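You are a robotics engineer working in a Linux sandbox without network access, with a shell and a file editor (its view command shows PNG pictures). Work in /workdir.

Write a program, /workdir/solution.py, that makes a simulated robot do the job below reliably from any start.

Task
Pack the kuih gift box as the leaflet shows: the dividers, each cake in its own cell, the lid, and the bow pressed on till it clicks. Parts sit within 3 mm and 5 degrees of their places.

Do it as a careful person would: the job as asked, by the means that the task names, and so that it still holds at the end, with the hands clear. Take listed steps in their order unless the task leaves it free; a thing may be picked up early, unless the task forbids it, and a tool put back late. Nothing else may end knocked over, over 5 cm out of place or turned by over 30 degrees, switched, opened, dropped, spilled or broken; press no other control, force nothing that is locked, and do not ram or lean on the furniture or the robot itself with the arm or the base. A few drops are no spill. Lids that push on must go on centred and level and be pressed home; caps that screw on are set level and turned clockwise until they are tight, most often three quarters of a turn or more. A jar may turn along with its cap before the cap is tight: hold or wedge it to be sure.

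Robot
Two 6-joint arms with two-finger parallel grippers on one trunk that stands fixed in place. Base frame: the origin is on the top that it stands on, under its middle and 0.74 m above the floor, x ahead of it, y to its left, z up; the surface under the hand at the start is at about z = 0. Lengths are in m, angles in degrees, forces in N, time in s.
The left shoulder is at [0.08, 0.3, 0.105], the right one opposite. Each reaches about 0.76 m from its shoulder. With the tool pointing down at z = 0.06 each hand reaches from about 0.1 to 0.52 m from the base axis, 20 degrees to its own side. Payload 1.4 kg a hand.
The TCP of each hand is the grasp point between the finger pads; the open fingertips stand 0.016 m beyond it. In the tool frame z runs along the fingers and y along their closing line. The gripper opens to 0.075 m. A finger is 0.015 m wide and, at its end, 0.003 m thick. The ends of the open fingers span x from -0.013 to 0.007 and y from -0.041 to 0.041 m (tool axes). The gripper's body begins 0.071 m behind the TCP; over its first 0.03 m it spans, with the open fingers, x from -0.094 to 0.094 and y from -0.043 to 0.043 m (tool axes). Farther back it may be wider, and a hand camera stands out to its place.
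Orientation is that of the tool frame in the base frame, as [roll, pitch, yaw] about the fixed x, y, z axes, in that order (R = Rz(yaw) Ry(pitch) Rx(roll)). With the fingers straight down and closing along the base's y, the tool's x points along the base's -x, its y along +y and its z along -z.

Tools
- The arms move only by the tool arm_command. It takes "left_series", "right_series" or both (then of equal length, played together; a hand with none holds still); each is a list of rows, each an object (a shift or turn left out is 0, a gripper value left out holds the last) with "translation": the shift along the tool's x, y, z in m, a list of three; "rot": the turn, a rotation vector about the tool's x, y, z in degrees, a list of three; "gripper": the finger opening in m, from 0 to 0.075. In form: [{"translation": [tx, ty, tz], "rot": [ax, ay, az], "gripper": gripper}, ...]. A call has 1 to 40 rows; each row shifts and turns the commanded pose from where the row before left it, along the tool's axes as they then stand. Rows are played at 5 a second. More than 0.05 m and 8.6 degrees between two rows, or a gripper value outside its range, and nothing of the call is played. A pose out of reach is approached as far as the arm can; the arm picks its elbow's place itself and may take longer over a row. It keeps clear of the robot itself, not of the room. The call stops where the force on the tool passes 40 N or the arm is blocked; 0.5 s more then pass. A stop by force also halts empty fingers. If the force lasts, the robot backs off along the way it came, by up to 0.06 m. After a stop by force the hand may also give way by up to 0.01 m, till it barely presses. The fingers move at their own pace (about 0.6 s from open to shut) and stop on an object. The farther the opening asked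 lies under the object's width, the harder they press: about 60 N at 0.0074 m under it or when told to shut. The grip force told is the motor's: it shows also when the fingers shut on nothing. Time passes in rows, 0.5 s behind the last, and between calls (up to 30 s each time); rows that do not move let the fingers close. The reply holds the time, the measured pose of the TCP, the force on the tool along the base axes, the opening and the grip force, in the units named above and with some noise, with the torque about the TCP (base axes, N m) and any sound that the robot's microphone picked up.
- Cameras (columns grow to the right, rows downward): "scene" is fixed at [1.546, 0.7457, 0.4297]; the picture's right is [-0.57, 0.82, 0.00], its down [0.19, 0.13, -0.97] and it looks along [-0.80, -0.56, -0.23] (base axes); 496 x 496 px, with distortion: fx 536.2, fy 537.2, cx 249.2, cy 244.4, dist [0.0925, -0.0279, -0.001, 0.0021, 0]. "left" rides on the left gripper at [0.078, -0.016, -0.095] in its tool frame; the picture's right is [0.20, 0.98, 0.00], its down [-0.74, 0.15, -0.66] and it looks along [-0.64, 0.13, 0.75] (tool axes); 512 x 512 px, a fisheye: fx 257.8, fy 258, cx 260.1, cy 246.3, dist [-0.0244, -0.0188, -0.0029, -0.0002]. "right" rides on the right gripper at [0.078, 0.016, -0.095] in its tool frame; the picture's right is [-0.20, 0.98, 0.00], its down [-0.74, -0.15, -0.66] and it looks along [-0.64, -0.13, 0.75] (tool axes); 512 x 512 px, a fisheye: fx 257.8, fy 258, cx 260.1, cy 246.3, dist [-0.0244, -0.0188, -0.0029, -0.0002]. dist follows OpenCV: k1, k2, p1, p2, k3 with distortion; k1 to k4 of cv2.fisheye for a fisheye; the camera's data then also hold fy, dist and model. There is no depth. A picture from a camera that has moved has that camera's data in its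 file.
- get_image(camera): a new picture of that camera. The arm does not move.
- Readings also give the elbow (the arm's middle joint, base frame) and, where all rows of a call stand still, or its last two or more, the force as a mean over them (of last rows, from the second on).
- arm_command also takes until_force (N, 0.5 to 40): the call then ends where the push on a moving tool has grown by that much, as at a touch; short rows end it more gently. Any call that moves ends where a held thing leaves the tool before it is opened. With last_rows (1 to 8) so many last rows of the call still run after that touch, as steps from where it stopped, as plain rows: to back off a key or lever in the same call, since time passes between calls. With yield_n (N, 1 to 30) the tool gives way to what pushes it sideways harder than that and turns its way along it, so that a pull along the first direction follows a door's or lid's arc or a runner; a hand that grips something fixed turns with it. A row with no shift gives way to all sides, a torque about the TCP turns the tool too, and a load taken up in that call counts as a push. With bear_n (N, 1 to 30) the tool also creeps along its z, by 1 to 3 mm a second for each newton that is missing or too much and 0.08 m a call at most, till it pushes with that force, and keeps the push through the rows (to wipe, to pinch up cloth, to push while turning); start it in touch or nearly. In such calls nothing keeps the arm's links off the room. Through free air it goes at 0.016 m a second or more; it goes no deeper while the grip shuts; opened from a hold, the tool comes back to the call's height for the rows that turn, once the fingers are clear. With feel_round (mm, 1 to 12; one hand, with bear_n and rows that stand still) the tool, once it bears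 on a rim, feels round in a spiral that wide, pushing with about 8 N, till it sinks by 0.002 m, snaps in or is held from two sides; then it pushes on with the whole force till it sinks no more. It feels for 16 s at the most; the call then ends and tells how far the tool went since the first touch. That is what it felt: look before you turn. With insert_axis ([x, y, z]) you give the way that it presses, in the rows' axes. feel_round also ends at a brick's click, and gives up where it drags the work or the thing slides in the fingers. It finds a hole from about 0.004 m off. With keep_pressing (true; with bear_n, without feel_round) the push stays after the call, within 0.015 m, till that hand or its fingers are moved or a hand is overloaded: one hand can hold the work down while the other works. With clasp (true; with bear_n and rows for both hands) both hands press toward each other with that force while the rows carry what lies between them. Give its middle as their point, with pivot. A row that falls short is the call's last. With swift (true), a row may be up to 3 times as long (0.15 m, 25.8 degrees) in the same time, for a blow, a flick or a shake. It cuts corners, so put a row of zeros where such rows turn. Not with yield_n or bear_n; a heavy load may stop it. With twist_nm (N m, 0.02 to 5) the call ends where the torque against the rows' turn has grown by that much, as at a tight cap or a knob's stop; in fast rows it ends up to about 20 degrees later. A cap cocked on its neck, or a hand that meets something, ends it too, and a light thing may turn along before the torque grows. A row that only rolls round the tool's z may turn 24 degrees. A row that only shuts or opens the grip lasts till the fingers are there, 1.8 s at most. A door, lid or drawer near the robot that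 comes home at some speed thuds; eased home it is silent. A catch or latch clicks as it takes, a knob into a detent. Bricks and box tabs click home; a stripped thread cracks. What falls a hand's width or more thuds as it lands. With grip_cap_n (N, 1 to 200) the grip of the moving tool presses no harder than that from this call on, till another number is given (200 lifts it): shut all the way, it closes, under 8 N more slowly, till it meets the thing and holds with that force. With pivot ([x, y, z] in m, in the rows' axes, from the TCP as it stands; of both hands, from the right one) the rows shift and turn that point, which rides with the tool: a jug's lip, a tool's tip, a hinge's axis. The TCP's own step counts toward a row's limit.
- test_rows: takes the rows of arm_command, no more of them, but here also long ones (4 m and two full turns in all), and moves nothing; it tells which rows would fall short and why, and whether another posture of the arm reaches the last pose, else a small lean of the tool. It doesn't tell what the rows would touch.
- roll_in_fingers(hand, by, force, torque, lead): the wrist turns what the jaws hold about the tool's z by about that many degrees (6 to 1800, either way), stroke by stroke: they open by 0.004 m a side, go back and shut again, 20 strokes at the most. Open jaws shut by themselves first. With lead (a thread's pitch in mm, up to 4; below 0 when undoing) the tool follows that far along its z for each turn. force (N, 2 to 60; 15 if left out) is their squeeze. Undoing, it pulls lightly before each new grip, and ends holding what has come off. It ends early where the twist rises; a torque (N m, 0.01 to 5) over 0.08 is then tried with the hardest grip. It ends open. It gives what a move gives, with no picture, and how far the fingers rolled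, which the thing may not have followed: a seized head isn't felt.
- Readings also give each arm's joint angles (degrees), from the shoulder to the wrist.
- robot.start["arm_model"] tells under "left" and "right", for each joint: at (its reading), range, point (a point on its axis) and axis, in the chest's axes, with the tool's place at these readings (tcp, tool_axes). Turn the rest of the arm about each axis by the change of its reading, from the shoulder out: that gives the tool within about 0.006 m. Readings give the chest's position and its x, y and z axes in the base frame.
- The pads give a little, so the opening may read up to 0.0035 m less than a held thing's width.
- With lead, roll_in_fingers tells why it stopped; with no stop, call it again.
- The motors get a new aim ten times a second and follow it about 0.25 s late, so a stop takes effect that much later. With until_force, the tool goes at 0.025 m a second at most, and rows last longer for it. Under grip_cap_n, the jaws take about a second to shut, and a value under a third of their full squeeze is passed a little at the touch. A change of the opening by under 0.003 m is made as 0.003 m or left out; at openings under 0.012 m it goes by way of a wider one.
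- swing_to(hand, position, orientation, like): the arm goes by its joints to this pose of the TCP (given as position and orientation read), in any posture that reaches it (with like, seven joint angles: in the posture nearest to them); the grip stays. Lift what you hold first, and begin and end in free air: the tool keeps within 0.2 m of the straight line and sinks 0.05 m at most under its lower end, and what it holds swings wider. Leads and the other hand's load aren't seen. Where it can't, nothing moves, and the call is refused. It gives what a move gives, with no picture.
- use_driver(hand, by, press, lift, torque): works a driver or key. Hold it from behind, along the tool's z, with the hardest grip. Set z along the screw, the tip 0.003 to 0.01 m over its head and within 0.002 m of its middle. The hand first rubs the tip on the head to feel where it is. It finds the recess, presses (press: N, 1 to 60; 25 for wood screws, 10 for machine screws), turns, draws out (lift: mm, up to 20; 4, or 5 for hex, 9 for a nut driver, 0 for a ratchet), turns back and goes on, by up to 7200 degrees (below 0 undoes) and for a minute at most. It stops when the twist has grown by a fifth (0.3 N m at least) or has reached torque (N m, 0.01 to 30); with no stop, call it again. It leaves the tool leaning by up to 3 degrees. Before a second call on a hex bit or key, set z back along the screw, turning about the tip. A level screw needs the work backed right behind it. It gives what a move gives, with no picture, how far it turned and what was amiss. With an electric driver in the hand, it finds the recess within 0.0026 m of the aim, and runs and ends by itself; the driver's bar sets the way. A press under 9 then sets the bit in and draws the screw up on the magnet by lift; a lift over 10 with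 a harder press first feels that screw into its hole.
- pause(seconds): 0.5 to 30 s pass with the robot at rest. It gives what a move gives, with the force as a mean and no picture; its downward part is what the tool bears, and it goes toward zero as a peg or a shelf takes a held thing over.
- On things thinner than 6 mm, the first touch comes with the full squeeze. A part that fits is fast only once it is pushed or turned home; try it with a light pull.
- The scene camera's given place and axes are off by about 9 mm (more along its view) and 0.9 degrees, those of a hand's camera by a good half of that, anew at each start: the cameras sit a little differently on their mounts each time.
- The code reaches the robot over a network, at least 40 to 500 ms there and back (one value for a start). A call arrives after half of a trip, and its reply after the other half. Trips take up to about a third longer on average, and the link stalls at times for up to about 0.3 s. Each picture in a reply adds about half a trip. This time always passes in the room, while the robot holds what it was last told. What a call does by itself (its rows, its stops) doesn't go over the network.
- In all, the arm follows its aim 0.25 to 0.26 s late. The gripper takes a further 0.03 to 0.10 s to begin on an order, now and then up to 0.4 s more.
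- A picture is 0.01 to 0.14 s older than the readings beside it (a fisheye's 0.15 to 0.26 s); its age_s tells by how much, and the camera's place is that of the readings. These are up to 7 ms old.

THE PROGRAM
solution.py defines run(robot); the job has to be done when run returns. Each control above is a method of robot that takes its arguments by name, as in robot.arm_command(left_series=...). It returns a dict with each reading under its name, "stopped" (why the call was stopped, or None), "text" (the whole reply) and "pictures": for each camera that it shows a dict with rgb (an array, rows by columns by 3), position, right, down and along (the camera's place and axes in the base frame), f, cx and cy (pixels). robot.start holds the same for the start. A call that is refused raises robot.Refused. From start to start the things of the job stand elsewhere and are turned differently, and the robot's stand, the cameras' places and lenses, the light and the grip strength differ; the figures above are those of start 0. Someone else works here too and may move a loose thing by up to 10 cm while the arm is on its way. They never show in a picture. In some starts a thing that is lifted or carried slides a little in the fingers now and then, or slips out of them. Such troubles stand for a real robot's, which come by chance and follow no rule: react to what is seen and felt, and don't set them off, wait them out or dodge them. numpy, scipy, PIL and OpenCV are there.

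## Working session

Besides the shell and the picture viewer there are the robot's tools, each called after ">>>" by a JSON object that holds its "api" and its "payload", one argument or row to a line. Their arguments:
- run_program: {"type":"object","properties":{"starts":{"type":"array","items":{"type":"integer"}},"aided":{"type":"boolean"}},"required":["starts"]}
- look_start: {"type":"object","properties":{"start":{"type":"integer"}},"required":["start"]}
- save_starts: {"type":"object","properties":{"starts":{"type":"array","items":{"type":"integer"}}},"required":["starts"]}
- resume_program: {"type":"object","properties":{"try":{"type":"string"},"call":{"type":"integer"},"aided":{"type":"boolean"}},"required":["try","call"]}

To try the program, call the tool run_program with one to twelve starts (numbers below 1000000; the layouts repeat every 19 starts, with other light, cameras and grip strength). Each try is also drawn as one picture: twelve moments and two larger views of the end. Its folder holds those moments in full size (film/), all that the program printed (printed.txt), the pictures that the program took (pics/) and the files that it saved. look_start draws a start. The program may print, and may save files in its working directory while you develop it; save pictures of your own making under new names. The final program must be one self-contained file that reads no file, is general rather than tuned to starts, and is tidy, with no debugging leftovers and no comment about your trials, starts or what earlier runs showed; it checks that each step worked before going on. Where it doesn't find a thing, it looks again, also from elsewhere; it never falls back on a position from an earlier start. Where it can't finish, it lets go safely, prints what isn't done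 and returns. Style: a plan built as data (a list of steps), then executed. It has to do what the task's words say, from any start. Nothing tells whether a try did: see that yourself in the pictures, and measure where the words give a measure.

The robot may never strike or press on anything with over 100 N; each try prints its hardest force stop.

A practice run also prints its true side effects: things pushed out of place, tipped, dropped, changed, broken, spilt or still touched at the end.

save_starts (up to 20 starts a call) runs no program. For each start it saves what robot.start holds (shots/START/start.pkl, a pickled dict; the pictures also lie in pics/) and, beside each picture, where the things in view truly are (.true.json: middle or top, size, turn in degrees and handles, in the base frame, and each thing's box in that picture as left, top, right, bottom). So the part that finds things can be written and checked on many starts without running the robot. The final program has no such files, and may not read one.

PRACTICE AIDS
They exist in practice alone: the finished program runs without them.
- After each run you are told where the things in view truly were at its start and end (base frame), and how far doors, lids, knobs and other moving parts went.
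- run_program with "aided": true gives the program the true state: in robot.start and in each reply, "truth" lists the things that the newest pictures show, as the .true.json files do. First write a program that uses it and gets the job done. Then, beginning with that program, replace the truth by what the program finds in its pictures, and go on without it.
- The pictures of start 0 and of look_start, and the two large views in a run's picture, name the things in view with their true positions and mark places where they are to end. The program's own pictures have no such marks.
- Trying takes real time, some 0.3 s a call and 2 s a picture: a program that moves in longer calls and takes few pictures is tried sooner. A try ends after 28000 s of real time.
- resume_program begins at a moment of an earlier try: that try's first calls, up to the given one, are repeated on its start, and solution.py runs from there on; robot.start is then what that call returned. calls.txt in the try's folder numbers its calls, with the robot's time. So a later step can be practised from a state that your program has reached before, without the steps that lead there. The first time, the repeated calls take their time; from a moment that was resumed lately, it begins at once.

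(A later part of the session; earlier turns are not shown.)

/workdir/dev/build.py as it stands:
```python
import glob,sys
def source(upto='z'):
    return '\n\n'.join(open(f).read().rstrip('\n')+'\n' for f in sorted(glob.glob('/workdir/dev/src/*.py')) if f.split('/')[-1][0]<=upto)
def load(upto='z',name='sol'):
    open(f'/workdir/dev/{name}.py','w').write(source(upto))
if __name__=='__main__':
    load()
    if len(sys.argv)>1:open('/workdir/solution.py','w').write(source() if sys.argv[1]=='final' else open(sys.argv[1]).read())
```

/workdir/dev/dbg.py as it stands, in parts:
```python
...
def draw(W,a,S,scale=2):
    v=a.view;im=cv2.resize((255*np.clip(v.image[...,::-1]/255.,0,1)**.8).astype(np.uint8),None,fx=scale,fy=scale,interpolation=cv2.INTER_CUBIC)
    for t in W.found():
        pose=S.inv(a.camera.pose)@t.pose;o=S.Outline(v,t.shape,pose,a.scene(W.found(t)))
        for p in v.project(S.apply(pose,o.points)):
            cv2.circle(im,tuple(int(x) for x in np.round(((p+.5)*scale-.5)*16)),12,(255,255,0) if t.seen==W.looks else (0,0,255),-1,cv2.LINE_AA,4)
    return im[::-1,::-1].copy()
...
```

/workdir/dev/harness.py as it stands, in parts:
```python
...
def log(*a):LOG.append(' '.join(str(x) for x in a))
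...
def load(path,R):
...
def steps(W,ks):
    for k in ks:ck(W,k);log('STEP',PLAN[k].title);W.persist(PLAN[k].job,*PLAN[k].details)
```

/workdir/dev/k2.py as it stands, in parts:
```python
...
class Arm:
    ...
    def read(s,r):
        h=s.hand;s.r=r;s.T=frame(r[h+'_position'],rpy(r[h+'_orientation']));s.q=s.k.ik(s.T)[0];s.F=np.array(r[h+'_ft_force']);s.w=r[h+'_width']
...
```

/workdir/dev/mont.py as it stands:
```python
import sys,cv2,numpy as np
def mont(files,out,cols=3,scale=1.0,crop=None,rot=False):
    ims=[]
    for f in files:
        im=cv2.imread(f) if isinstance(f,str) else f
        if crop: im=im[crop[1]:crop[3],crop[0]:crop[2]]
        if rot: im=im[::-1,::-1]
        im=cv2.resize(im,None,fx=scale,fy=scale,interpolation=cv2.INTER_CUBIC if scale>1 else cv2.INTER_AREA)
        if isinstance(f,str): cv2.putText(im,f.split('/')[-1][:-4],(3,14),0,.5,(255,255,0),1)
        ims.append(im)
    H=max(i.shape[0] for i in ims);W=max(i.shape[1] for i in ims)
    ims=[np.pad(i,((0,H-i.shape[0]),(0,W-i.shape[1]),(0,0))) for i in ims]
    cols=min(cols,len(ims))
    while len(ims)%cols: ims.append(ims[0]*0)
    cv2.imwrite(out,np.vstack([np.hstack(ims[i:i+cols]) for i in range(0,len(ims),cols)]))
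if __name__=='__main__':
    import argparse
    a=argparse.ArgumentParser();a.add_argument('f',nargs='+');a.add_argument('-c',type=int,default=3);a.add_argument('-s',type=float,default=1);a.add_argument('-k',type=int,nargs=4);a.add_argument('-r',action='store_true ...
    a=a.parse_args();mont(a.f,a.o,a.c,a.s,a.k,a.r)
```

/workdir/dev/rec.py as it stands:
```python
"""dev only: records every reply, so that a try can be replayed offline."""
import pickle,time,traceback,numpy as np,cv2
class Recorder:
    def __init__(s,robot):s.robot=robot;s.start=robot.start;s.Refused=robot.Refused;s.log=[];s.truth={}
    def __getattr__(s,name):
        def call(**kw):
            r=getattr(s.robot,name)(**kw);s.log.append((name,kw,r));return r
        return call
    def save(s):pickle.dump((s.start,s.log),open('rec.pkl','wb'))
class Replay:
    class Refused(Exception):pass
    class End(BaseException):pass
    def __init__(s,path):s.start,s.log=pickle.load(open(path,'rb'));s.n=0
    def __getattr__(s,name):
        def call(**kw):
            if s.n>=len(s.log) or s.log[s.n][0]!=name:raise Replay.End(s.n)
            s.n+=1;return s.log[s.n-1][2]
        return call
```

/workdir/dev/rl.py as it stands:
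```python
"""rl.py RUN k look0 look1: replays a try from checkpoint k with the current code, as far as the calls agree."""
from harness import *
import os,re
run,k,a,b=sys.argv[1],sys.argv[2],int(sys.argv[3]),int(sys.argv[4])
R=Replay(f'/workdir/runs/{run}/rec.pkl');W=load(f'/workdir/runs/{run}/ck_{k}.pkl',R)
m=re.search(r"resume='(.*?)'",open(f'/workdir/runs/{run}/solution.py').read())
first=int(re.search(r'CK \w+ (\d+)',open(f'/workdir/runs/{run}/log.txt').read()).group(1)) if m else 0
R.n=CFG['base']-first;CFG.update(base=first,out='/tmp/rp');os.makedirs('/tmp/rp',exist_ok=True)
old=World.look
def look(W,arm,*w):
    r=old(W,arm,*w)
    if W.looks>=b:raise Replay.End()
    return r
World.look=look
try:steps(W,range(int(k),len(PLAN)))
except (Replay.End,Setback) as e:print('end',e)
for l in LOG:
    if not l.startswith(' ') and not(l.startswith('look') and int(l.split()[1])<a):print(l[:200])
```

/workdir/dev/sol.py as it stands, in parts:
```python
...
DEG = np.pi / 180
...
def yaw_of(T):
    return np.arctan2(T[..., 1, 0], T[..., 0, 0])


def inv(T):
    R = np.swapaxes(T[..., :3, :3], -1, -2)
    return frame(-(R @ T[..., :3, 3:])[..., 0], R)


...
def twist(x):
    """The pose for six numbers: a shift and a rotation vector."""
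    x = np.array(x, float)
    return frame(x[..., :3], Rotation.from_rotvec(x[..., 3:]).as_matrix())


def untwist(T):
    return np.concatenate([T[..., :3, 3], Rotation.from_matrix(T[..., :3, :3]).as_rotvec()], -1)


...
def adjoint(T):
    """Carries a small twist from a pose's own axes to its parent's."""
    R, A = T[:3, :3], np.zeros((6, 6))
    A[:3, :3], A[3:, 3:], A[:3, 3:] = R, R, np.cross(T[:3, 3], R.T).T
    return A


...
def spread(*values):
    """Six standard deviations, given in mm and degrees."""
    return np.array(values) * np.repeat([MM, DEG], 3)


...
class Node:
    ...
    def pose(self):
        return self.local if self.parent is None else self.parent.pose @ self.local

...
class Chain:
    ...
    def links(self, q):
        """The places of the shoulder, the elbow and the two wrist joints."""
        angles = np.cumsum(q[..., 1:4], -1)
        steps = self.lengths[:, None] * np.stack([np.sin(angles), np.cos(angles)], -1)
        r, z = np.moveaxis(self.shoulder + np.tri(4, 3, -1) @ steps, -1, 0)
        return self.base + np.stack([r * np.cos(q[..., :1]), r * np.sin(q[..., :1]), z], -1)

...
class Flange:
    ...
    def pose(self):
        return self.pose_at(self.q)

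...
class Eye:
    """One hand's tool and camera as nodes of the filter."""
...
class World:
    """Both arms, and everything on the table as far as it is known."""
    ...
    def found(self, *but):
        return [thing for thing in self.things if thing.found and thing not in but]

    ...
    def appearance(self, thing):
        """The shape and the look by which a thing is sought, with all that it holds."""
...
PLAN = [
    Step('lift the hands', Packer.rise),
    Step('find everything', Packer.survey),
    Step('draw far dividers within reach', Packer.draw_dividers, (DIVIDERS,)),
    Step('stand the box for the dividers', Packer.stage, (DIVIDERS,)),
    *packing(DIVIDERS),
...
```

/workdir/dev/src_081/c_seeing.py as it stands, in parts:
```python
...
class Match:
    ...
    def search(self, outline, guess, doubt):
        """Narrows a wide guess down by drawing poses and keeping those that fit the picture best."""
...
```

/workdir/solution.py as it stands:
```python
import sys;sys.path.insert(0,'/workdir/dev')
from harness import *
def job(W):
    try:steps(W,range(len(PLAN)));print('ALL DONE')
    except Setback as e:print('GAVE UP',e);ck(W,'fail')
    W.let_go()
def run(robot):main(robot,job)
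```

```bash
cd /workdir/dev; python3 build.py; python3 rl.py 081_start112 18 139 146; cat harness.py
```

```text
Setback: the box is not where it was
Setback: there is no way to take the yellow cake to its place
Setback: there is no way to take the yellow cake to its place
Setback: there is no way to take the yellow cake to its place
Setback: there is no way to take the yellow cake to its place
end 
CK 18 468
STEP put in the yellow cake of picture 6
WAY yellow cake right 3.1 tilt 35 at [ 0.   5.1 21.5]
look 139 right yc:99,99/220/3226/104  
look 140 right yc:94,97/264/4617/104  
look 141 right yc:97,100/136/3473/104  inhand [   6.9   -0.    19.  -107.2 -107.2   33.9]
look 142 right yc:100,100/134/3467/104 box:44,68/685/10228/113 MISSED rack,lid,wd,yd,wd,pc,bc inhand [   6.9   -0.1   19.  -107.2 -107.2   33.9]
SETBACK the box is not where it was
WAY yellow cake None
STAND 3 None 12s
WAY yellow cake None
SETBACK there is no way to take the yellow cake to its place
look 143 right yc:94,95/138/3466/103 MISSED rack,wd,yd,wd,pc,bc inhand [   6.9   -0.1   19.  -107.2 -107.2   33.9]
WAY yellow cake None
STAND 3 None 13s
WAY yellow cake None
SETBACK there is no way to take the yellow cake to its place
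look 144 right yc:95,100/138/3459/103 MISSED rack,wd,yd,wd,pc,bc inhand [   6.9   -0.1   19.  -107.2 -107.1   33.9]
WAY yellow cake None
STAND 3 None 13s
WAY yellow cake None
SETBACK there is no way to take the yellow cake to its place
look 145 right yc:95,98/134/3459/103 MISSED rack,wd,yd,wd,pc,bc inhand [   6.9   -0.1   19.  -107.2 -107.1   34. ]
WAY yellow cake None
STAND 3 None 13s
WAY yellow cake None
SETBACK there is no way to take the yellow cake to its place
look 146 right yc:95,98/138/3519/103 MISSED rack,wd,yd,wd,pc,bc inhand [   6.9   -0.1   19.1 -107.2 -107.1   34. ]
"""dev: runs a function on a Packer with logging, drawn pictures, checkpoints and a recording."""
import sys,os,time,traceback,pickle,copy;sys.path.insert(0,'/workdir/dev')
import sol,dbg,cv2,numpy as np
from sol import *
from rec import Recorder,Replay
np.set_printoptions(precision=1,suppress=True,linewidth=200)
U=spread(1,1,1,1,1,1)
PARTS=DIVIDERS+CAKES+[LID,BOW]
LOG=[];CFG=dict(out='.',draw=True,base=0)
def log(*a):LOG.append(' '.join(str(x) for x in a))
def say(*a):log(*a);print(*a)
def calls(R):return CFG['base']+(len(R.log) if isinstance(R,Recorder) else R.n)
def patch(cls,name):
    def deco(f):
        old=getattr(cls,name);old=getattr(old,'orig',old)
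        def new(s,*a,**k):return f(old,s,*a,**k)
        new.orig=old;setattr(cls,name,new)
    return deco
@patch(World,'look')
def _(f,W,arm,*wanted):
    r=f(W,arm,*wanted)
    log('look',W.looks,arm.side,dbg.tracks(W,wanted) if wanted else '','MISSED '+','.join(dbg.short(t) for t in W.things if t.missed) if any(t.missed for t in W.things) else '', 'inhand %s'%(untwist(arm.held.local)/U) if arm.held else '')
    if CFG['draw']:cv2.imwrite(f"{CFG['out']}/L{W.looks:03d}.jpg",dbg.draw(W,arm,sol),[1,88])
    return r
@patch(World,'forget')
def _(f,W):
    if W.looks:say('RESURVEY',[round(np.mean(a.merits or [0]),2) for a in W.arms],*[a.flange.errors[3:6]/DEG for a in W.arms])
    f(W)
@patch(World,'judge')
def _(f,W,arm,node,*a):
    m=f(W,arm,node,*a);node.latest=dbg.Brief(m);return m
@patch(Arm,'send')
def _(f,a,poses,grip=None,**kw):
    try:r=f(a,poses,grip,**kw);return r
    except Exception as e:r=repr(e);raise
    finally:
        if 'r' in locals():
            e=a.told(a.reply)
            ex=[x for x in a.reply['text'].split('\n') if not x.startswith(('left','right','time','chest'))]
            log(' ',calls(a.robot),'t%.0f'%a.reply['time'],a.side[0],len(poses),'p',a.pose[:3,3]*1e3,'lag',(poses[-1]-e)[:3,3]*1e3,'F',a.force,'w%.1f g%.1f'%(a.opening*1e3,a.reply[a.side+'_grip_force']),r or '',' '.join(ex)[:200])
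@patch(Arm,'follow')
def _(f,a,path,stride,**kw):
    r=f(a,path,stride,**kw);g=a.chain.tool(np.array(path[-1]));e=a.chain.tool(a.q)
    LOG[-1]+=' miss %s %.1f'%((e-g)[:3,3]*1e3,sol.apart(e,g)[1]/DEG);return r
@patch(Setback,'__init__')
def _(f,e,*a):
    f(e,*a);log('SETBACK',a[0])
class P(pickle.Pickler):
    def persistent_id(s,o):
        if isinstance(o,(Recorder,Replay)):return 'robot'
        if isinstance(o,(View,Match)):return 'none'
        if isinstance(o,Shape):return 'none'
        if isinstance(o,Part):return PARTS.index(o) if o in PARTS else None
        if isinstance(o,dict) and 'pictures' in o:return 'reply'
def ck(W,name):
    log('CK',name,calls(W.robot))
    with open(f"{CFG['out']}/ck_{name}.pkl",'wb') as f:P(f).dump((calls(W.robot),W))
def load(path,R):
    class Un(pickle.Unpickler):
        def persistent_load(s,i):return PARTS[i] if isinstance(i,int) else dict(robot=R,none=None,reply=R.start)[i]
    CFG['base'],W=Un(open(path,'rb')).load()
    for t in W.things:t.shape,t.bulk,t.family=(TOPS if t.parent is W.box and t.kind in TOPS else SHAPES)[t.kind],BULKS[t.kind],t.kind.split()[-1]
    W.setbacks=0
    if isinstance(W.belief.members,list):W.belief.members=dict.fromkeys(W.belief.members)
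    for a in W.arms:a.merits=getattr(a,'merits',[])
    for t in W.things:t.home=getattr(t,'home',None);t.taken_at=getattr(t,'taken_at',t.home);t.seen=t.seen or -2
    for t in W.things:t.period=PERIODS.get(t.kind,90)*DEG
    for a in W.arms:a.shunned=getattr(a,'shunned',[])
    return W
def main(robot,job,out='.',resume=None):
    CFG.update(out=out,base=0);LOG.clear()
    R=robot if isinstance(robot,Replay) else Recorder(robot);W=load('/workdir/runs/'+resume,R) if resume else Packer(R);t0=time.time()
    try:job(W)
    except Replay.End as e:print('replay ends at',e)
    except Exception:
        print(traceback.format_exc()[-(60 if 'too many' in traceback.format_exc()[-40:] else 500):])
    if R is not robot and 'truth' in robot.start and len(W.packed)>9:
        import score
        try:say(score.score(robot.get_image(camera='scene')['truth']))
        except Exception as e:print('no score',repr(e))
    print('real %.0fs cpu %.0fs looks %d calls %d'%(time.time()-t0,time.process_time(),W.looks,calls(R)))
    open(out+'/log.txt','w').write('\n'.join(LOG)+'\n')
    if R is not robot:R.save();ck(W,'end')
    return W
def err(W,way):return untwist(inv(W.box.pose@way.place)@way.thing.pose)/U
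@patch(Packer,'way')
def _(f,W,step,things=None):
    w=f(W,step,things)
    if things is None:log('WAY',step.kind,w and '%s %.1f tilt %.0f at %s'%(w.arm.side,w.cost,np.arccos(-w.grasp[2,2])/DEG,w.grasp[:3,3]*1e3))
    return w
@patch(Packer,'sits')
def _(f,W,step,*a):
    t=W.packed.get(step)
    if t is None or t.parent is not W.box:return f(W,step,*a)
    last=[t.pose];put=t.put
    t.put=lambda *x:(last.append(t.pose),put(*x))
    try:r=f(W,step,*a)
    finally:del t.put
    T=inv(W.seat(t,step.place))@(last[-1] if len(last)>1 else t.pose)
    log('SITS',step.kind,r,T[:3,3]*1e3,'%.1f %.1f'%(np.arccos(min(T[2,2],1))/DEG,wrap(yaw_of(T),np.pi/2)/DEG));return r
@patch(Packer,'stand')
def _(f,W,steps,*a):
    t=time.process_time();r=f(W,steps,*a)
    log('STAND',len(steps),r and '%s %s %.0f -> %s %.0f rel %.0f'%(r[0].arm.side,r[0].path[0,:2,3]*1e3,yaw_of(r[0].path[0])/DEG,r[0].path[-1,:2,3]*1e3,yaw_of(r[0].path[-1])/DEG,r[1]/DEG),'%.0fs'%(time.process_time()-t));return r
def told(h):return h and '%s %s turn %.0f tilt %.0f at %s by %s'%(dbg.short(h.thing),h.arm.side,yaw_of(inv(h.path[0])@h.path[-1])/DEG,np.arccos(-h.poses[0,2,2])/DEG,h.grasp[:2,3]*1e3,(h.path[-1]-h.path[0])[:2,3]*1e3)
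@patch(Packer,'lid_haul')
def _(f,W,*but):
    h=f(W,*but);log('HAUL',len(but),'lack %.0f'%(1e3*W.lid_lack(W.lid.pose)),told(h));return h
@patch(Packer,'tugs')
def _(f,W,*but):
    hs=f(W,*but);log('TUGS',len(but),np.array([1e3*W.too_far(d.pose) for d in W.contents(W.rack)]),' | '.join(told(h) for h in hs));return hs
def steps(W,ks):
    for k in ks:ck(W,k);log('STEP',PLAN[k].title);W.persist(PLAN[k].job,*PLAN[k].details)
```

View /workdir/runs/081_start112/L142.jpg

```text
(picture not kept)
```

```bash
cd /workdir/dev; cat > t.py <<'E'
from harness import *
import os,re
run,k,n=sys.argv[1],sys.argv[2],int(sys.argv[3])
R=Replay(f'/workdir/runs/{run}/rec.pkl');W=load(f'/workdir/runs/{run}/ck_{k}.pkl',R)
m=re.search(r"resume='(.*?)'",open(f'/workdir/runs/{run}/solution.py').read())
first=int(re.search(r'CK \w+ (\d+)',open(f'/workdir/runs/{run}/log.txt').read()).group(1)) if m else 0
R.n=CFG['base']-first;CFG.update(base=first,out='/tmp/rp');os.makedirs('/tmp/rp',exist_ok=True)
old=World.look
def look(W,arm,*w):
    r=old(W,arm,*w)
    if W.looks>=n:raise Replay.End()
    return r
World.look=look
oj=World.judge
def judge(W,arm,node,shape,others,slack,start=None):
    m=oj(W,arm,node,shape,others,slack,start)
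    if W.looks==n:print(' judge',getattr(node,'kind','probe'),'sh %.2f cr %.2f ag %.2f len %d area %d merit %.2f'%(m.share,m.crisp,m.agrees,m.length,m.area,m.merit),m.offset/U)
    return m
World.judge=judge
oa=Eye.accept
def accept(a,node,m,*x):
    c=a.camera.pose;p=node.pose
    oa(a,node,m,*x)
    if W.looks==n:print('ACCEPT',getattr(node,'kind','tool'),'surprise %.0f'%m.surprise,'cam',untwist(inv(c)@a.camera.pose)/U,'thing',untwist(inv(p)@node.pose)/U)
Eye.accept=accept
try:steps(W,range(int(k),len(PLAN)))
except (Replay.End,Setback) as e:print('end',e)
E
cp t.py tl.py; python3 tl.py 081_start112 18 142 | cut -c1-170; cat src/c_seeing.py | sed -n 150,303p
```

```text
 judge box sh 0.09 cr 0.20 ag 0.62 len 880 area 11424 merit 0.27 [ 0.7  0.2 -0.   0.  -0.   0.1]
 judge box sh 0.45 cr 0.69 ag 1.13 len 685 area 10228 merit 0.74 [ 5.5 29.6 -0.9  0.2 -0.2  1.3]
ACCEPT box surprise 17 cam [ 0.1  0.4  0.1 -0.1 -0.  -0. ] thing [ 5.4 29.2 -0.5  0.1 -0.1  1.3]
 judge leaflet sh 0.00 cr 0.00 ag 0.00 len 0 area 0 merit 0.00 [0. 0. 0. 0. 0. 0.]
 judge yellow divider sh 0.00 cr 0.00 ag 0.00 len 0 area 0 merit 0.00 [0. 0. 0. 0. 0. 0.]
 judge white divider sh 0.03 cr 0.26 ag 0.21 len 276 area 1787 merit 0.18 [ 0.1 -0.1  0.1 -0.   0.   0. ]
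 judge white divider sh 0.14 cr 0.44 ag 0.35 len 162 area 2132 merit 0.34 [ 0.2 -0.2  0.3 -0.   0.   0. ]
 judge tray sh 0.00 cr 0.00 ag 0.00 len 0 area 0 merit 0.00 [0. 0. 0. 0. 0. 0.]
 judge yellow divider sh 0.01 cr 0.36 ag 0.42 len 284 area 3693 merit 0.34 [-0.  -0.1 -0.   0.   0.  -0. ]
 judge lid sh 0.13 cr 0.15 ag 0.41 len 881 area 1600 merit 0.27 [0.2 3.  0.1 0.  0.  0.4]
 judge rack sh 0.08 cr 0.09 ag 0.55 len 152 area 3093 merit 0.25 [ 0.  -0.1  0.1 -0.   0.  -0.1]
 judge blue cake sh 0.00 cr 0.00 ag 0.00 len 0 area 0 merit 0.00 [0. 0. 0. 0. 0. 0.]
 judge pink cake sh 0.00 cr 0.00 ag 0.00 len 0 area 0 merit 0.00 [0. 0. 0. 0. 0. 0.]
 judge red cake sh 0.01 cr 0.29 ag 0.91 len 90 area 1315 merit 0.36 [-0.1 -0.  -0.   0.  -0.   0. ]
 judge green cake sh 0.22 cr 0.48 ag 0.68 len 272 area 6558 merit 0.53 [-2.2  1.6 -0.7 -0.  -0.1 -0. ]
 judge bow sh 0.00 cr 0.00 ag 0.00 len 0 area 0 merit 0.00 [0. 0. 0. 0. 0. 0.]
 judge yellow cake sh 1.00 cr 1.00 ag 1.04 len 134 area 3471 merit 0.95 [-0.1  0.   0.1  0.   0.   0. ]
 judge yellow cake sh 1.00 cr 1.00 ag 1.04 len 134 area 3467 merit 0.95 [-0.2 -0.3 -0.1 -0.2  0.2  0. ]
ACCEPT yellow cake surprise 0 cam [ 0.  0.  0. -0.  0.  0.] thing [-0. -0.  0.  0.  0.  0.]
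 judge yellow cake sh 0.00 cr 0.00 ag 0.00 len 0 area 0 merit 0.00 [0. 0. 0. 0. 0. 0.]
 judge green cake sh 0.00 cr 0.00 ag 0.00 len 0 area 0 merit 0.00 [0. 0. 0. 0. 0. 0.]
 judge pink cake sh 0.20 cr 0.40 ag 0.48 len 192 area 2169 merit 0.39 [ 0.3  2.8 -0.3 -0.1 -0.   0.3]
 judge blue cake sh 0.04 cr 0.07 ag 0.46 len 136 area 1046 merit 0.21 [-0. -0.  0. -0. -0. -0.]
 judge probe sh 0.19 cr 0.32 ag 0.88 len 160 area 3572 merit 0.39 [-23.5   3.2  -0.2   0.    0.   15. ]
 judge probe sh 0.57 cr 0.61 ag 0.60 len 144 area 5540 merit 0.58 [ 6.   9.2 -0.1 -0.  -0.   8.3]
 judge probe sh 0.24 cr 0.28 ag 0.72 len 206 area 5030 merit 0.41 [-0.9  6.1  0.   0.   0.   4.8]
 judge probe sh 0.18 cr 0.40 ag 0.93 len 156 area 2740 merit 0.47 [  5.4 -12.8  -0.2  -0.   -0.   26.7]
 judge probe sh 0.09 cr 0.34 ag 0.26 len 873 area 2024 merit 0.25 [-11.8  -4.5   0.2   0.    0.    2.1]
 judge probe sh 0.13 cr 0.33 ag 0.28 len 930 area 3661 merit 0.26 [  9.6 -25.2  -0.    0.    0.   -5. ]
 judge probe sh 0.14 cr 0.35 ag 0.26 len 1155 area 4689 merit 0.25 [ 5.5 -6.3 -0.   0.  -0.  -3. ]
 judge probe sh 0.13 cr 0.24 ag 0.17 len 1070 area 3531 merit 0.15 [  9.6  -0.3   0.1   0.   -0.  -12.1]
end 
                tinted, washed = (self.sample(self.tints[which], spots) for which in (tint, 'glare'))
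                has += np.maximum(tinted / usual, washed).sum()
                count += len(spots)
        return count * size.prod() / 1200, has / max(count, 1)


def first_hit(scene, rays):
    """Distance and stuff of what each camera ray meets first in a scene: a list of (shape, pose)."""
    depth, stuff = np.full(len(rays), np.inf), np.full(len(rays), STUFF.index('far'))
    for shape, pose in scene:
        far, met = shape.hit(-pose[:3, 3] @ pose[:3, :3], rays @ pose[:3, :3])
        depth, stuff = np.minimum(depth, far), np.where(far < depth, met, stuff)
    return depth, stuff


class Outline:
    """Points along the visible outline of a shape, with the colour step to be expected across each."""

    def __init__(self, view, shape, pose, scene):
        eye = -pose[:3, 3] @ pose[:3, :3]
        facing = np.einsum('nkj,nj->nk', shape.edges[:, 2:], eye - shape.edges[:, 0])
        rim = (facing[:, 0] * facing[:, 1] < 0) & shape.traced[shape.owners]
        edges, owners = shape.edges[rim], shape.owners[rim]
        lengths = norm(view.project(apply(pose, edges[:, 1])) - view.project(apply(pose, edges[:, 0])))
        ends = np.cumsum(np.minimum(lengths, 300))
        gap = np.clip(ends[-1] / 400, 2, 5)
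        steps = np.interp(np.arange(.5 * gap, ends[-1] + gap / 2, gap), np.r_[0, ends], np.arange(len(ends) + 1))
        index = np.minimum(steps.astype(int), len(ends) - 1)
        a, b, n1, n2 = np.moveaxis(edges[index], 1, 0)
        points = a + (b - a) * (steps - index)[:, None]
        out = unit(np.cross(b - a, points - eye))
        out *= np.sign((out * (n1 + n2)).sum(1))[:, None]
        far = norm(points - eye)
        on, beside = apply(pose, points), apply(pose, points + out * far[:, None] * 1.5 / view.focus[0])
        depth, back = first_hit([(shape, pose), *scene], unit(np.r_[on, beside]))
        stuff, back = shape.stuff[owners[index]], back[len(on):]
        face = np.where(facing[rim][index, :1] > 0, n1, n2)
        mirrors = (stuff == STUFF.index('card')) & (face[:, 2] < .5) & ((face * (eye - points)).sum(1) < .6 * far)
        keep = (view.sees(view.project(on)) & (depth[:len(on)] > far - .8 * MM) & ~mirrors
                & (depth[len(on):] > far - 4 * MM) & (PLAINNESS[stuff, back] > 0))
        self.view, self.gap = view, gap
        self.points, self.along, self.out = points[keep], unit(b - a)[keep], out[keep]
        self.stuff, self.back = stuff[keep], back[keep]
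        self.contrast = CONTRAST[self.stuff, self.back]

    def pixels(self, pose):
        """Where the points lie in the picture, and their outward normals there."""
        at, ahead, outside = (self.view.project(apply(pose, self.points + 1e-4 * step))
                              for step in (0, self.along, self.out))
        normal = unit((ahead - at)[..., ::-1] * [1, -1])
        return at, normal * np.sign(((outside - at) * normal).sum(-1, keepdims=True))

    def score(self, poses, width, most=70):
        """How well the colours on both sides of the outline agree, for each of a stack of poses."""
        pick = slice(None, None, len(self.points) // most + 1)
        normal = self.pixels(poses[0])[1][pick]
        at = self.view.project(apply(poses, self.points[pick]))
        inside, outside = at - width * normal, at + width * normal
        step = self.view.sample(self.view.soft, inside) - self.view.sample(self.view.soft, outside)
        step = np.clip((step * self.contrast[pick]).sum(-1), -.3, .7) / .7
        return np.where(self.view.sees(inside) & self.view.sees(outside), step, .15).mean(-1)

    def crispness(self, pose):
        """The part of the outline along which there runs an edge, of whatever colours."""
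        at, normal = self.pixels(pose)
        along, offsets = normal[:, None, ::-1] * [1, -1], np.arange(-4, 5) / 2
        line = at[:, None] + offsets[:, None] * normal[:, None]
        slopes = np.stack([sum(self.view.sample(image, line + k * along) for k in (-1.5, 0, 1.5)) / 3
                           for image in self.view.slopes], -1)
        across, askew = (norm((slopes * way[:, :, None]).sum(-1)) for way in (normal[:, None], along))
        height = summit(across, offsets[1:-1], 1, (across > 1.5 * askew)[:, 1:-1])[1]
        return np.clip(height / .02 - 1, 0, 1).mean()

    def seek(self, pose, reach):
        """For each point the likeliest edge within reach pixels: (place, normal, trust).

        Colour tells which edge it is; brightness, which the camera keeps sharper, tells just where it lies.
        """
        at, normal = self.pixels(pose)
        offsets = np.arange(-2 * reach - 8, 2 * reach + 9) / 2
        line = at[:, None] + offsets[:, None] * normal[:, None]
        along = normal[:, None, ::-1] * [1, -1]
        colours = sum(self.view.sample(self.view.image, line + k * along) for k in (-1, 0, 1)) / 3
        colours[~self.view.sees(line)] = np.nan
        slopes = (colours[:, :-6] + 2 * colours[:, 1:-5] + colours[:, 2:-4]
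                  - colours[:, 4:-2] - 2 * colours[:, 5:-1] - colours[:, 6:]) / 4
        offsets = offsets[4:-4]
        near = np.exp(-(offsets / reach) ** 2) * (abs(offsets) <= reach)
        rough, height = summit(np.einsum('nsc,nc->ns', slopes, self.contrast), offsets, .5, near)
        step = (PALETTE[self.stuff] - PALETTE[self.back]) @ LUMA
        light = np.sign(step[:, None]) * (slopes @ LUMA)
        fine, sharp = summit(light, offsets, 60, np.exp(-((offsets - rough[:, None]) / 2) ** 2))
        offset = np.where((abs(step) > 40) & (sharp > 20) & (abs(fine - rough) < 2.8), fine, rough)
        return at + offset[:, None] * normal, normal, np.clip((height - .05) / .15, 0, 1)


def summit(curves, places, most, liking):
    """The place and the height of each curve's best peak; heights count up to a limit, and as they are liked."""
    before, middle, after = curves[:, :-2], curves[:, 1:-1], curves[:, 2:]
    peaks = np.where((middle >= before) & (middle > after) & (liking > 0), middle, 0)
    best = (np.clip(peaks, 0, most) * liking).argmax(1)
    a, b, c, peak = (np.nan_to_num(v[np.arange(len(best)), best]) for v in (before, middle, after, peaks))
    return places[best] + .5 * np.clip((a - c) / np.minimum(2 * (a - 2 * b + c), -1e-6), -.5, .5), peak


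class Match:
    """A shape's pose in a view, found from a guess with this covariance (as a twist in the shape's axes).

    The fit begins at the start, a twist from the guess, or else where a search has ended.
    offset is the twist from the guess, weight its information matrix, share the part of the outline that is seen
    in the expected colours, and crisp the part that is seen at all.
    """

    def __init__(self, view, shape, guess, doubt, scene, start=None):
        self.offset, self.weight = np.zeros(6) if start is None else start, np.zeros((6, 6))
        self.share = self.crisp = self.length = 0.
        trace = lambda: Outline(view, shape, guess @ twist(self.offset), scene)
        outline, prior = trace(), np.linalg.inv(doubt)
        if len(outline.points) < 12:
            return
        if start is None:
            self.search(outline, guess, doubt)
        for reach in (5, 4, 3, 2, 2):
            if reach in (5, 3):
                outline = trace()
            if len(outline.points) < 12:
                return
            edge, normal, trust = outline.seek(guess @ twist(self.offset), reach)
            poses = guess @ twist(self.offset + 1e-6 * np.eye(7, 6, -1))
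            misses = ((view.project(apply(poses, outline.points)) - edge) * normal).sum(-1)
            miss, J, step = misses[0], (misses[1:] - misses[0]).T / 1e-6, np.zeros(6)
            for width in np.array([3, 2, 1.5, 1, 1, 1]) * max(reach / 4, .7):
                w = trust / (1 + ((miss + J @ step) / width) ** 2) ** 2 * outline.gap / 10
                self.weight = J.T @ (J * w[:, None])
                step = -np.linalg.solve(self.weight + prior, J.T @ (w * miss) + prior @ self.offset)
            self.offset = self.offset + step
        self.share = np.average(trust * (abs(miss + J @ step) < 1.2), weights=PLAINNESS[outline.stuff, outline.back])
        self.crisp, self.length = outline.crispness(guess @ twist(self.offset)), len(miss) * outline.gap
        self.pull = prior @ self.offset + self.weight @ self.offset

    def search(self, outline, guess, doubt):
        """Narrows a wide guess down by drawing poses and keeping those that fit the picture best."""
        draws, prior, cloud = np.random.default_rng(0), np.linalg.inv(doubt), doubt
        for _ in range(5):
            offsets = self.offset + draws.normal(size=(500, 6)) @ np.linalg.cholesky(cloud).T * 1.3
            offsets[0] = self.offset
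            poses = guess @ twist(offsets)
            scatter = norm(outline.view.project(apply(poses[:40], outline.points[::5])).std(0)).mean()
            if scatter < 1.8:
                return
            score = outline.score(poses, np.clip(scatter / 5, 1.5, 4))
            best = offsets[np.argsort(.008 * (offsets @ prior * offsets).sum(1) - score)[:15]]
            self.offset = best[:3].mean(0) if scatter < 4 else best[0]
            cloud = .7 * np.cov(best.T) + .1 * cloud
```

```bash
cd /workdir/dev; grep -n "^CK 18" ../runs/081_start112/log.txt; n=$(grep -n "^CK 18" ../runs/081_start112/log.txt | cut -d: -f1); sed -n "$n,$((n+32))p" ../runs/081_start112/log.txt | cut -c1-220; ls ../runs/081_start112 | grep -v '^L' | head -50 | tr '\n' ' '
```

```text
558:CK 18 468
CK 18 468
STEP put in the yellow cake of picture 6
WAY yellow cake right 3.1 tilt 35 at [ 0.   5.1 21.5]
  469 t840 l 20 p [195.5 437.9 333. ] lag [-0.9 -1.6 -2.1] F [ 1.8 -1.6  1.8] w39.6 g0.1   miss [-0.6  0.2  2. ] 1.0
  470 t844 r 12 p [ 190.9 -154.9   78.6] lag [-0.1 -0.9 -3.5] F [1.8 0.  1.4] w50.6 g0.2   miss [0.3 1.1 2.1] 0.3
look 139 right yc:99,99/220/3226/104  
  472 t847 r 6 p [ 205.  -156.7   40.3] lag [-1.1  0.1 -1.9] F [-0.7  0.9  0.5] w50.6 g0.1   miss [ 0.7 -0.5  0.2] 0.3
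look 140 right yc:94,97/264/4617/104  
  474 t849 r 4 p [ 206.6 -157.7   25.5] lag [-0.7  0.2 -1.7] F [-1.1  1.4  1. ] w50.6 g0.2   miss [ 0.2 -0.7 -0.1] 0.3
  475 t851 r 2 p [ 206.2 -158.1   24. ] lag [-0.2  0.5 -0.4] F [-0.7 -0.5  0.1] w39.6 g0.1  
  476 t853 r 5 p [ 205.9 -157.8   24. ] lag [ 0.2  0.2 -0.3] F [-0.2 -0.1 -0.1] w29.7 g1.4  
  477 t856 r 8 p [ 206.2 -158.7   73.7] lag [-0.3  0.9  1.8] F [ 0.2  0.4 -1.8] w29.7 g1.3   miss [ 0.1 -1.  -0.4] 0.2
look 141 right yc:97,100/136/3473/104  inhand [   6.9   -0.    19.  -107.2 -107.2   33.9]
  479 t862 r 21 p [546.3   3.   76.4] lag [ 2.2 -0.1 -4.1] F [-2.5 -1.3 -0.2] w29.7 g1.5   miss [-2.3 -1.   1.1] 0.9
look 142 right yc:100,100/134/3467/104 box:44,68/685/10228/113 MISSED rack,lid,wd,yd,wd,pc,bc inhand [   6.9   -0.1   19.  -107.2 -107.2   33.9]
SETBACK the box is not where it was
  481 t866 r 4 p [545.3   1.9  73.9] lag [ 2.9  0.7 -0.9] F [4.5 3.1 1.9] w29.7 g1.3  
WAY yellow cake None
STAND 3 None 12s
WAY yellow cake None
SETBACK there is no way to take the yellow cake to its place
  482 t880 r 4 p [546.1   1.9  70.2] lag [2.1 0.7 2.7] F [1.3 1.1 0.2] w29.7 g1.6  
  483 t886 r 28 p [ 244.9 -332.4  331.3] lag [-1.5 -0.6  0.4] F [0.6 1.8 1.7] w29.7 g1.1   miss [-0.6  1.  -0.5] 0.3
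look 143 right yc:94,95/138/3466/103 MISSED rack,wd,yd,wd,pc,bc inhand [   6.9   -0.1   19.  -107.2 -107.2   33.9]
WAY yellow cake None
STAND 3 None 14s
WAY yellow cake None
SETBACK there is no way to take the yellow cake to its place
  485 t903 r 4 p [ 244.8 -333.1  330.7] lag [-1.4 -0.2  0.6] F [0.8 0.7 0.6] w29.7 g1.3  
look 144 right yc:95,100/138/3459/103 MISSED rack,wd,yd,wd,pc,bc inhand [   6.9   -0.1   19.  -107.2 -107.1   33.9]
WAY yellow cake None
STAND 3 None 14s
WAY yellow cake None
calls.txt ck_0.pkl ck_1.pkl ck_10.pkl ck_11.pkl ck_12.pkl ck_13.pkl ck_14.pkl ck_15.pkl ck_16.pkl ck_17.pkl ck_18.pkl ck_2.pkl ck_3.pkl ck_4.pkl ck_5.pkl ck_6.pkl ck_7.pkl ck_8.pkl ck_9.pkl ck_end.pkl ck_fail.pkl film film.png log.txt pics printed.txt rec.pkl solution.py 
```

```bash
cd /workdir/dev; python3 mont.py ../runs/081_start112/L138.jpg ../runs/081_start112/L139.jpg ../runs/081_start112/L141.jpg ../runs/081_start112/L143.jpg -c 2 -s .6
```

```text
(no output)
```

View /workdir/dev/v.png

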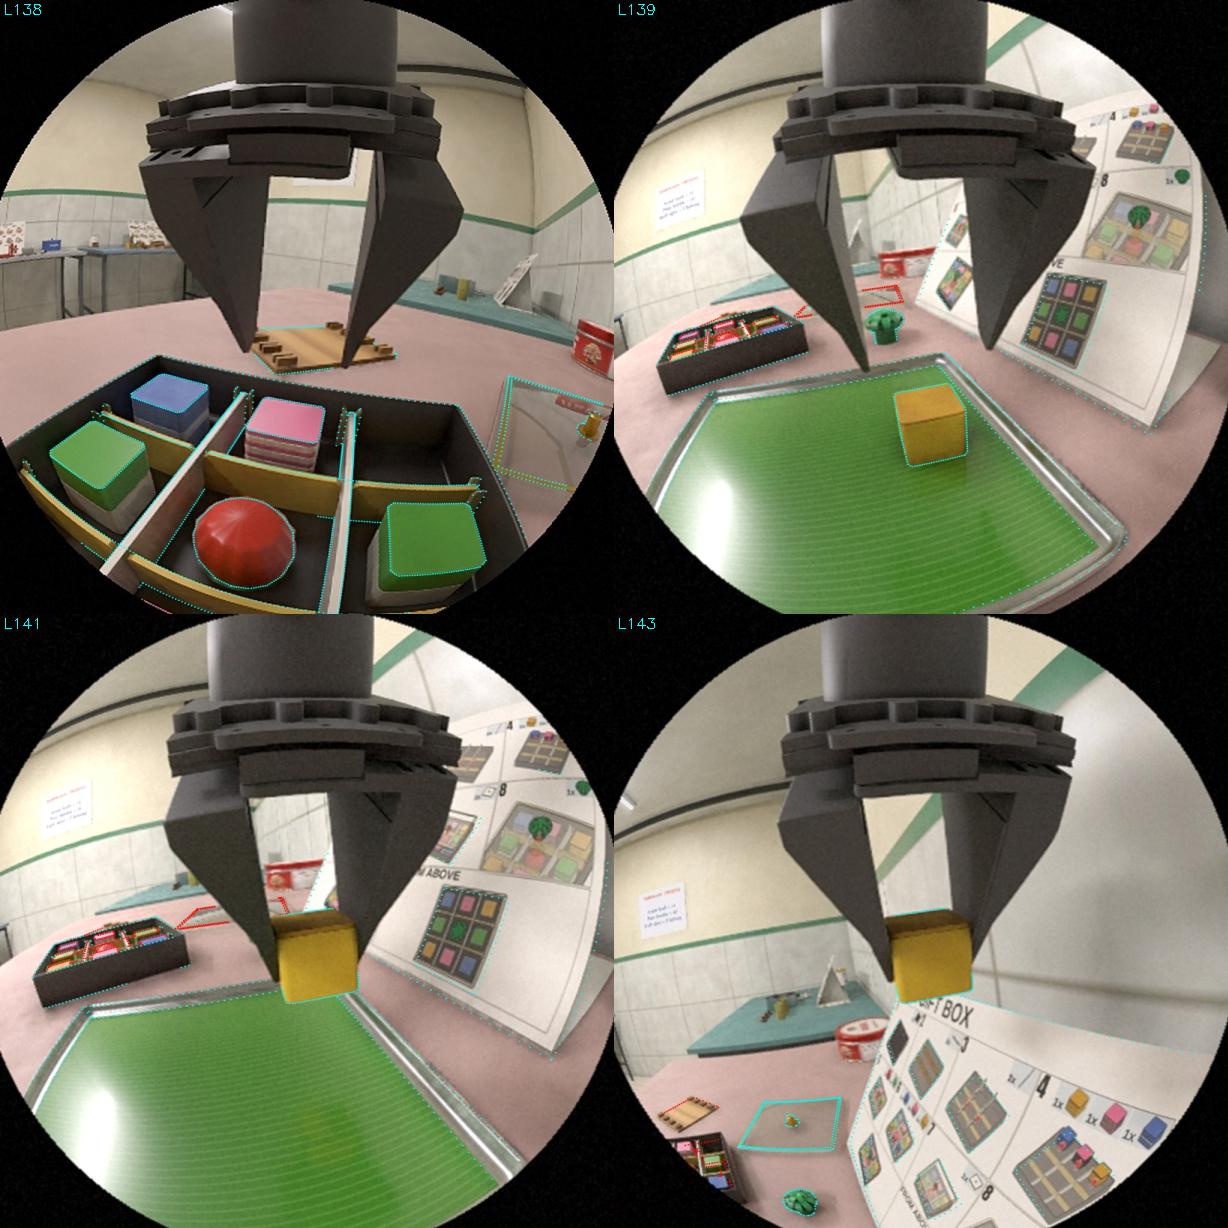

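```bash
cd /workdir/dev; cat rec.py; cat > t.py <<'E'
from harness import *
R=Replay('/workdir/runs/081_start112/rec.pkl')
np.set_printoptions(precision=4,suppress=True)
for n in range(476,483):
    e=R.log[n]
    print(n+1,e[0],[type(x) for x in e])
    r=e[-1]
    print({k:v for k,v in r.items() if k.startswith('right') or k=='time'})
    for c,p in r.get('pictures',{}).items():
        print(c,{k:v for k,v in p.items() if k not in('rgb','dist','f','cx','cy','fy','model')})
E
python3 t.py | cut -c1-600
```

```text
"""dev only: records every reply, so that a try can be replayed offline."""
import pickle,time,traceback,numpy as np,cv2
class Recorder:
    def __init__(s,robot):s.robot=robot;s.start=robot.start;s.Refused=robot.Refused;s.log=[];s.truth={}
    def __getattr__(s,name):
        def call(**kw):
            r=getattr(s.robot,name)(**kw);s.log.append((name,kw,r));return r
        return call
    def save(s):pickle.dump((s.start,s.log),open('rec.pkl','wb'))
class Replay:
    class Refused(Exception):pass
    class End(BaseException):pass
    def __init__(s,path):s.start,s.log=pickle.load(open(path,'rb'));s.n=0
    def __getattr__(s,name):
        def call(**kw):
            if s.n>=len(s.log) or s.log[s.n][0]!=name:raise Replay.End(s.n)
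            s.n+=1;return s.log[s.n-1][2]
        return call
477 arm_command [<class 'str'>, <class 'dict'>, <class 'dict'>]
{'time': 855.7, 'right_position': [0.2228, -0.1722, 0.0711], 'right_orientation': [-175.0, 33.9, 176.6], 'right_ft_force': [0.2, 0.4, -1.8], 'right_torque': [0.01, -0.09, 0.0], 'right_width': 0.0297, 'right_grip_force': 1.3, 'right_joint angles': [53.5, -24.0, 0.0, 137.3, 51.1, 120.9, 54.1], 'right_elbow': [0.008, -0.37, 0.346], "right joints allow a turn about the tool's z of": [60.0, -190.0]}
478 get_image [<class 'str'>, <class 'dict'>, <class 'dict'>]
{}
right {'position': array([ 0.1076, -0.1417,  0.105 ]), 'right': array([0.2738, 0.9609, 0.0416]), 'down': array([ 0.2355, -0.109 ,  0.9657]), 'along': array([ 0.9325, -0.2546, -0.2561]), 'age_s': 0.245}
479 arm_command [<class 'str'>, <class 'dict'>, <class 'dict'>]
{'time': 861.8, 'right_position': [0.5568, -0.0038, 0.072], 'right_orientation': [-177.9, 31.2, -158.5], 'right_ft_force': [4.5, 3.4, 1.0], 'right_mean force': [-2.54, -1.26, -0.22], 'right_torque': [-0.06, 0.09, -0.04], 'right_width': 0.0297, 'right_grip_force': 1.5, 'right_joint angles': [32.3, 61.3, 0.0, 26.5, 61.7, 97.6, 9.3], 'right_elbow': [0.2728, -0.166, 0.2318], "right joints allow a turn about the tool's z of": [110.0, -130.0]}
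480 get_image [<class 'str'>, <class 'dict'>, <class 'dict'>]
{}
right {'position': array([ 0.4418, -0.0284,  0.1125]), 'right': array([-0.1801,  0.9809,  0.0735]), 'down': array([ 0.3173, -0.0128,  0.9482]), 'along': array([ 0.931 ,  0.1941, -0.309 ]), 'age_s': 0.233}
481 arm_command [<class 'str'>, <class 'dict'>, <class 'dict'>]
{'time': 865.6, 'right_position': [0.5555, -0.0049, 0.0691], 'right_orientation': [-177.8, 30.7, -158.4], 'right_ft_force': [5.0, 2.9, 1.3], 'right_mean force': [4.51, 3.15, 1.93], 'right_torque': [-0.09, 0.11, -0.06], 'right_width': 0.0297, 'right_grip_force': 1.3, 'right_joint angles': [32.3, 61.3, 0.0, 27.0, 61.7, 97.6, 9.3], 'right_elbow': [0.2728, -0.166, 0.2318], "right joints allow a turn about the tool's z of": [110.0, -130.0]}
482 arm_command [<class 'str'>, <class 'dict'>, <class 'dict'>]
{'time': 879.7, 'right_position': [0.5563, -0.0049, 0.0655], 'right_orientation': [-177.7, 30.6, -158.4], 'right_ft_force': [1.0, 1.1, 0.3], 'right_mean force': [1.26, 1.11, 0.16], 'right_torque': [-0.04, 0.06, -0.01], 'right_width': 0.0297, 'right_grip_force': 1.6, 'right_joint angles': [32.2, 61.3, 0.0, 28.0, 61.0, 97.6, 9.3], 'right_elbow': [0.2728, -0.166, 0.2318], "right joints allow a turn about the tool's z of": [110.0, -130.0]}
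483 arm_command [<class 'str'>, <class 'dict'>, <class 'dict'>]
{'time': 886.2, 'right_position': [0.2564, -0.3337, 0.3195], 'right_orientation': [179.8, 45.3, 169.8], 'right_ft_force': [0.7, 0.7, 0.5], 'right_mean force': [0.56, 1.78, 1.7], 'right_torque': [0.0, 0.02, -0.03], 'right_width': 0.0297, 'right_grip_force': 1.1, 'right_joint angles': [-9.7, -29.8, 0.0, 86.2, 78.3, 90.2, 0.4], 'right_elbow': [-0.0502, -0.281, 0.3341], "right joints allow a turn about the tool's z of": [130.0, -130.0]}
```

```bash
cd /workdir/dev; cat > t.py <<'E'
from harness import *
import os,re
run,k,n=sys.argv[1],sys.argv[2],int(sys.argv[3])
R=Replay(f'/workdir/runs/{run}/rec.pkl');W=load(f'/workdir/runs/{run}/ck_{k}.pkl',R)
R.n=CFG['base'];CFG.update(base=0,out='/tmp/rp')
ot=World.track
def track(W,arm,thing,wanted):
    if W.looks<n:return ot(W,arm,thing,wanted)
    cv2.imwrite('/tmp/a.jpg',dbg.draw(W,arm,sol))
    shape,_=W.appearance(W.box)
    others=[o for o in W.found(W.box) if o.parent is not W.box]
    cam=arm.camera.pose
    # box doubt as if the camera were off
    A=adjoint(inv(W.box.pose)@cam)
    for s in (spread(8,8,8,3,3,3),spread(15,15,15,3,3,3),spread(3,3,3,4,4,4)):
        m=W.judge(arm,W.box,shape,others,A*s)
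        D=inv(cam)@W.box.pose@twist(m.offset)@inv(W.box.pose)@cam
        print('sh %.2f cr %.2f merit %.2f'%(m.share,m.crisp,m.merit),'cam move (cam axes)',untwist(inv(D))/U,'tool',untwist(arm.camera.local@inv(D)@inv(arm.camera.local))/U, 'base',(cam@inv(D)-cam)[:3,3]*1e3)
        if m.merit>.7:best=D
    arm.camera.local=arm.camera.local@inv(best)
    cv2.imwrite('/tmp/b.jpg',dbg.draw(W,arm,sol))
    print(arm.q/DEG,arm.chain.links(arm.q),'leaflet',W.leaflet.pose[:3,3]*1e3,yaw_of(W.leaflet.pose)/DEG,'bow',W.bow.pose[:3,3]*1e3,'box',W.box.pose[:3,3]*1e3)
    raise Replay.End()
World.track=track
try:steps(W,range(int(k),len(PLAN)))
except (Replay.End,Setback) as e:print('end',e)
E
python3 t.py 081_start112 18 142 | cut -c1-200; python3 mont.py /tmp/a.jpg /tmp/b.jpg -c 2 -s .8 -k 0 450 1024 1024
```

```text
sh 0.77 cr 0.92 merit 0.86 cam move (cam axes) [ 1.3  9.3  1.1 -2.2  0.2  0.7] tool [-11.4  -0.5  -8.2  -0.1  -2.2   0.4] base [3.4 1.1 8.8]
sh 0.77 cr 0.92 merit 0.86 cam move (cam axes) [ 1.3  9.3  1.1 -2.2  0.2  0.7] tool [-11.4  -0.5  -8.2  -0.1  -2.2   0.4] base [3.4 1.1 8.8]
sh 0.77 cr 0.91 merit 0.86 cam move (cam axes) [ 1.3  9.2  1.  -2.2  0.2  0.7] tool [-11.3  -0.5  -8.2  -0.1  -2.3   0.4] base [3.3 1.  8.7]
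[32.3 61.3 12.7 75.5  7.6  9.3] [[ 0.1 -0.3  0.1]
 [ 0.3 -0.2  0.2]
 [ 0.5 -0.   0.3]
 [ 0.5 -0.   0.2]] leaflet [ 359.  -260.5    0.4] 92.75961749633406 bow [ 414.8 -169.4   -0.2] box [474.4  40.3  -0.1]
end 
```

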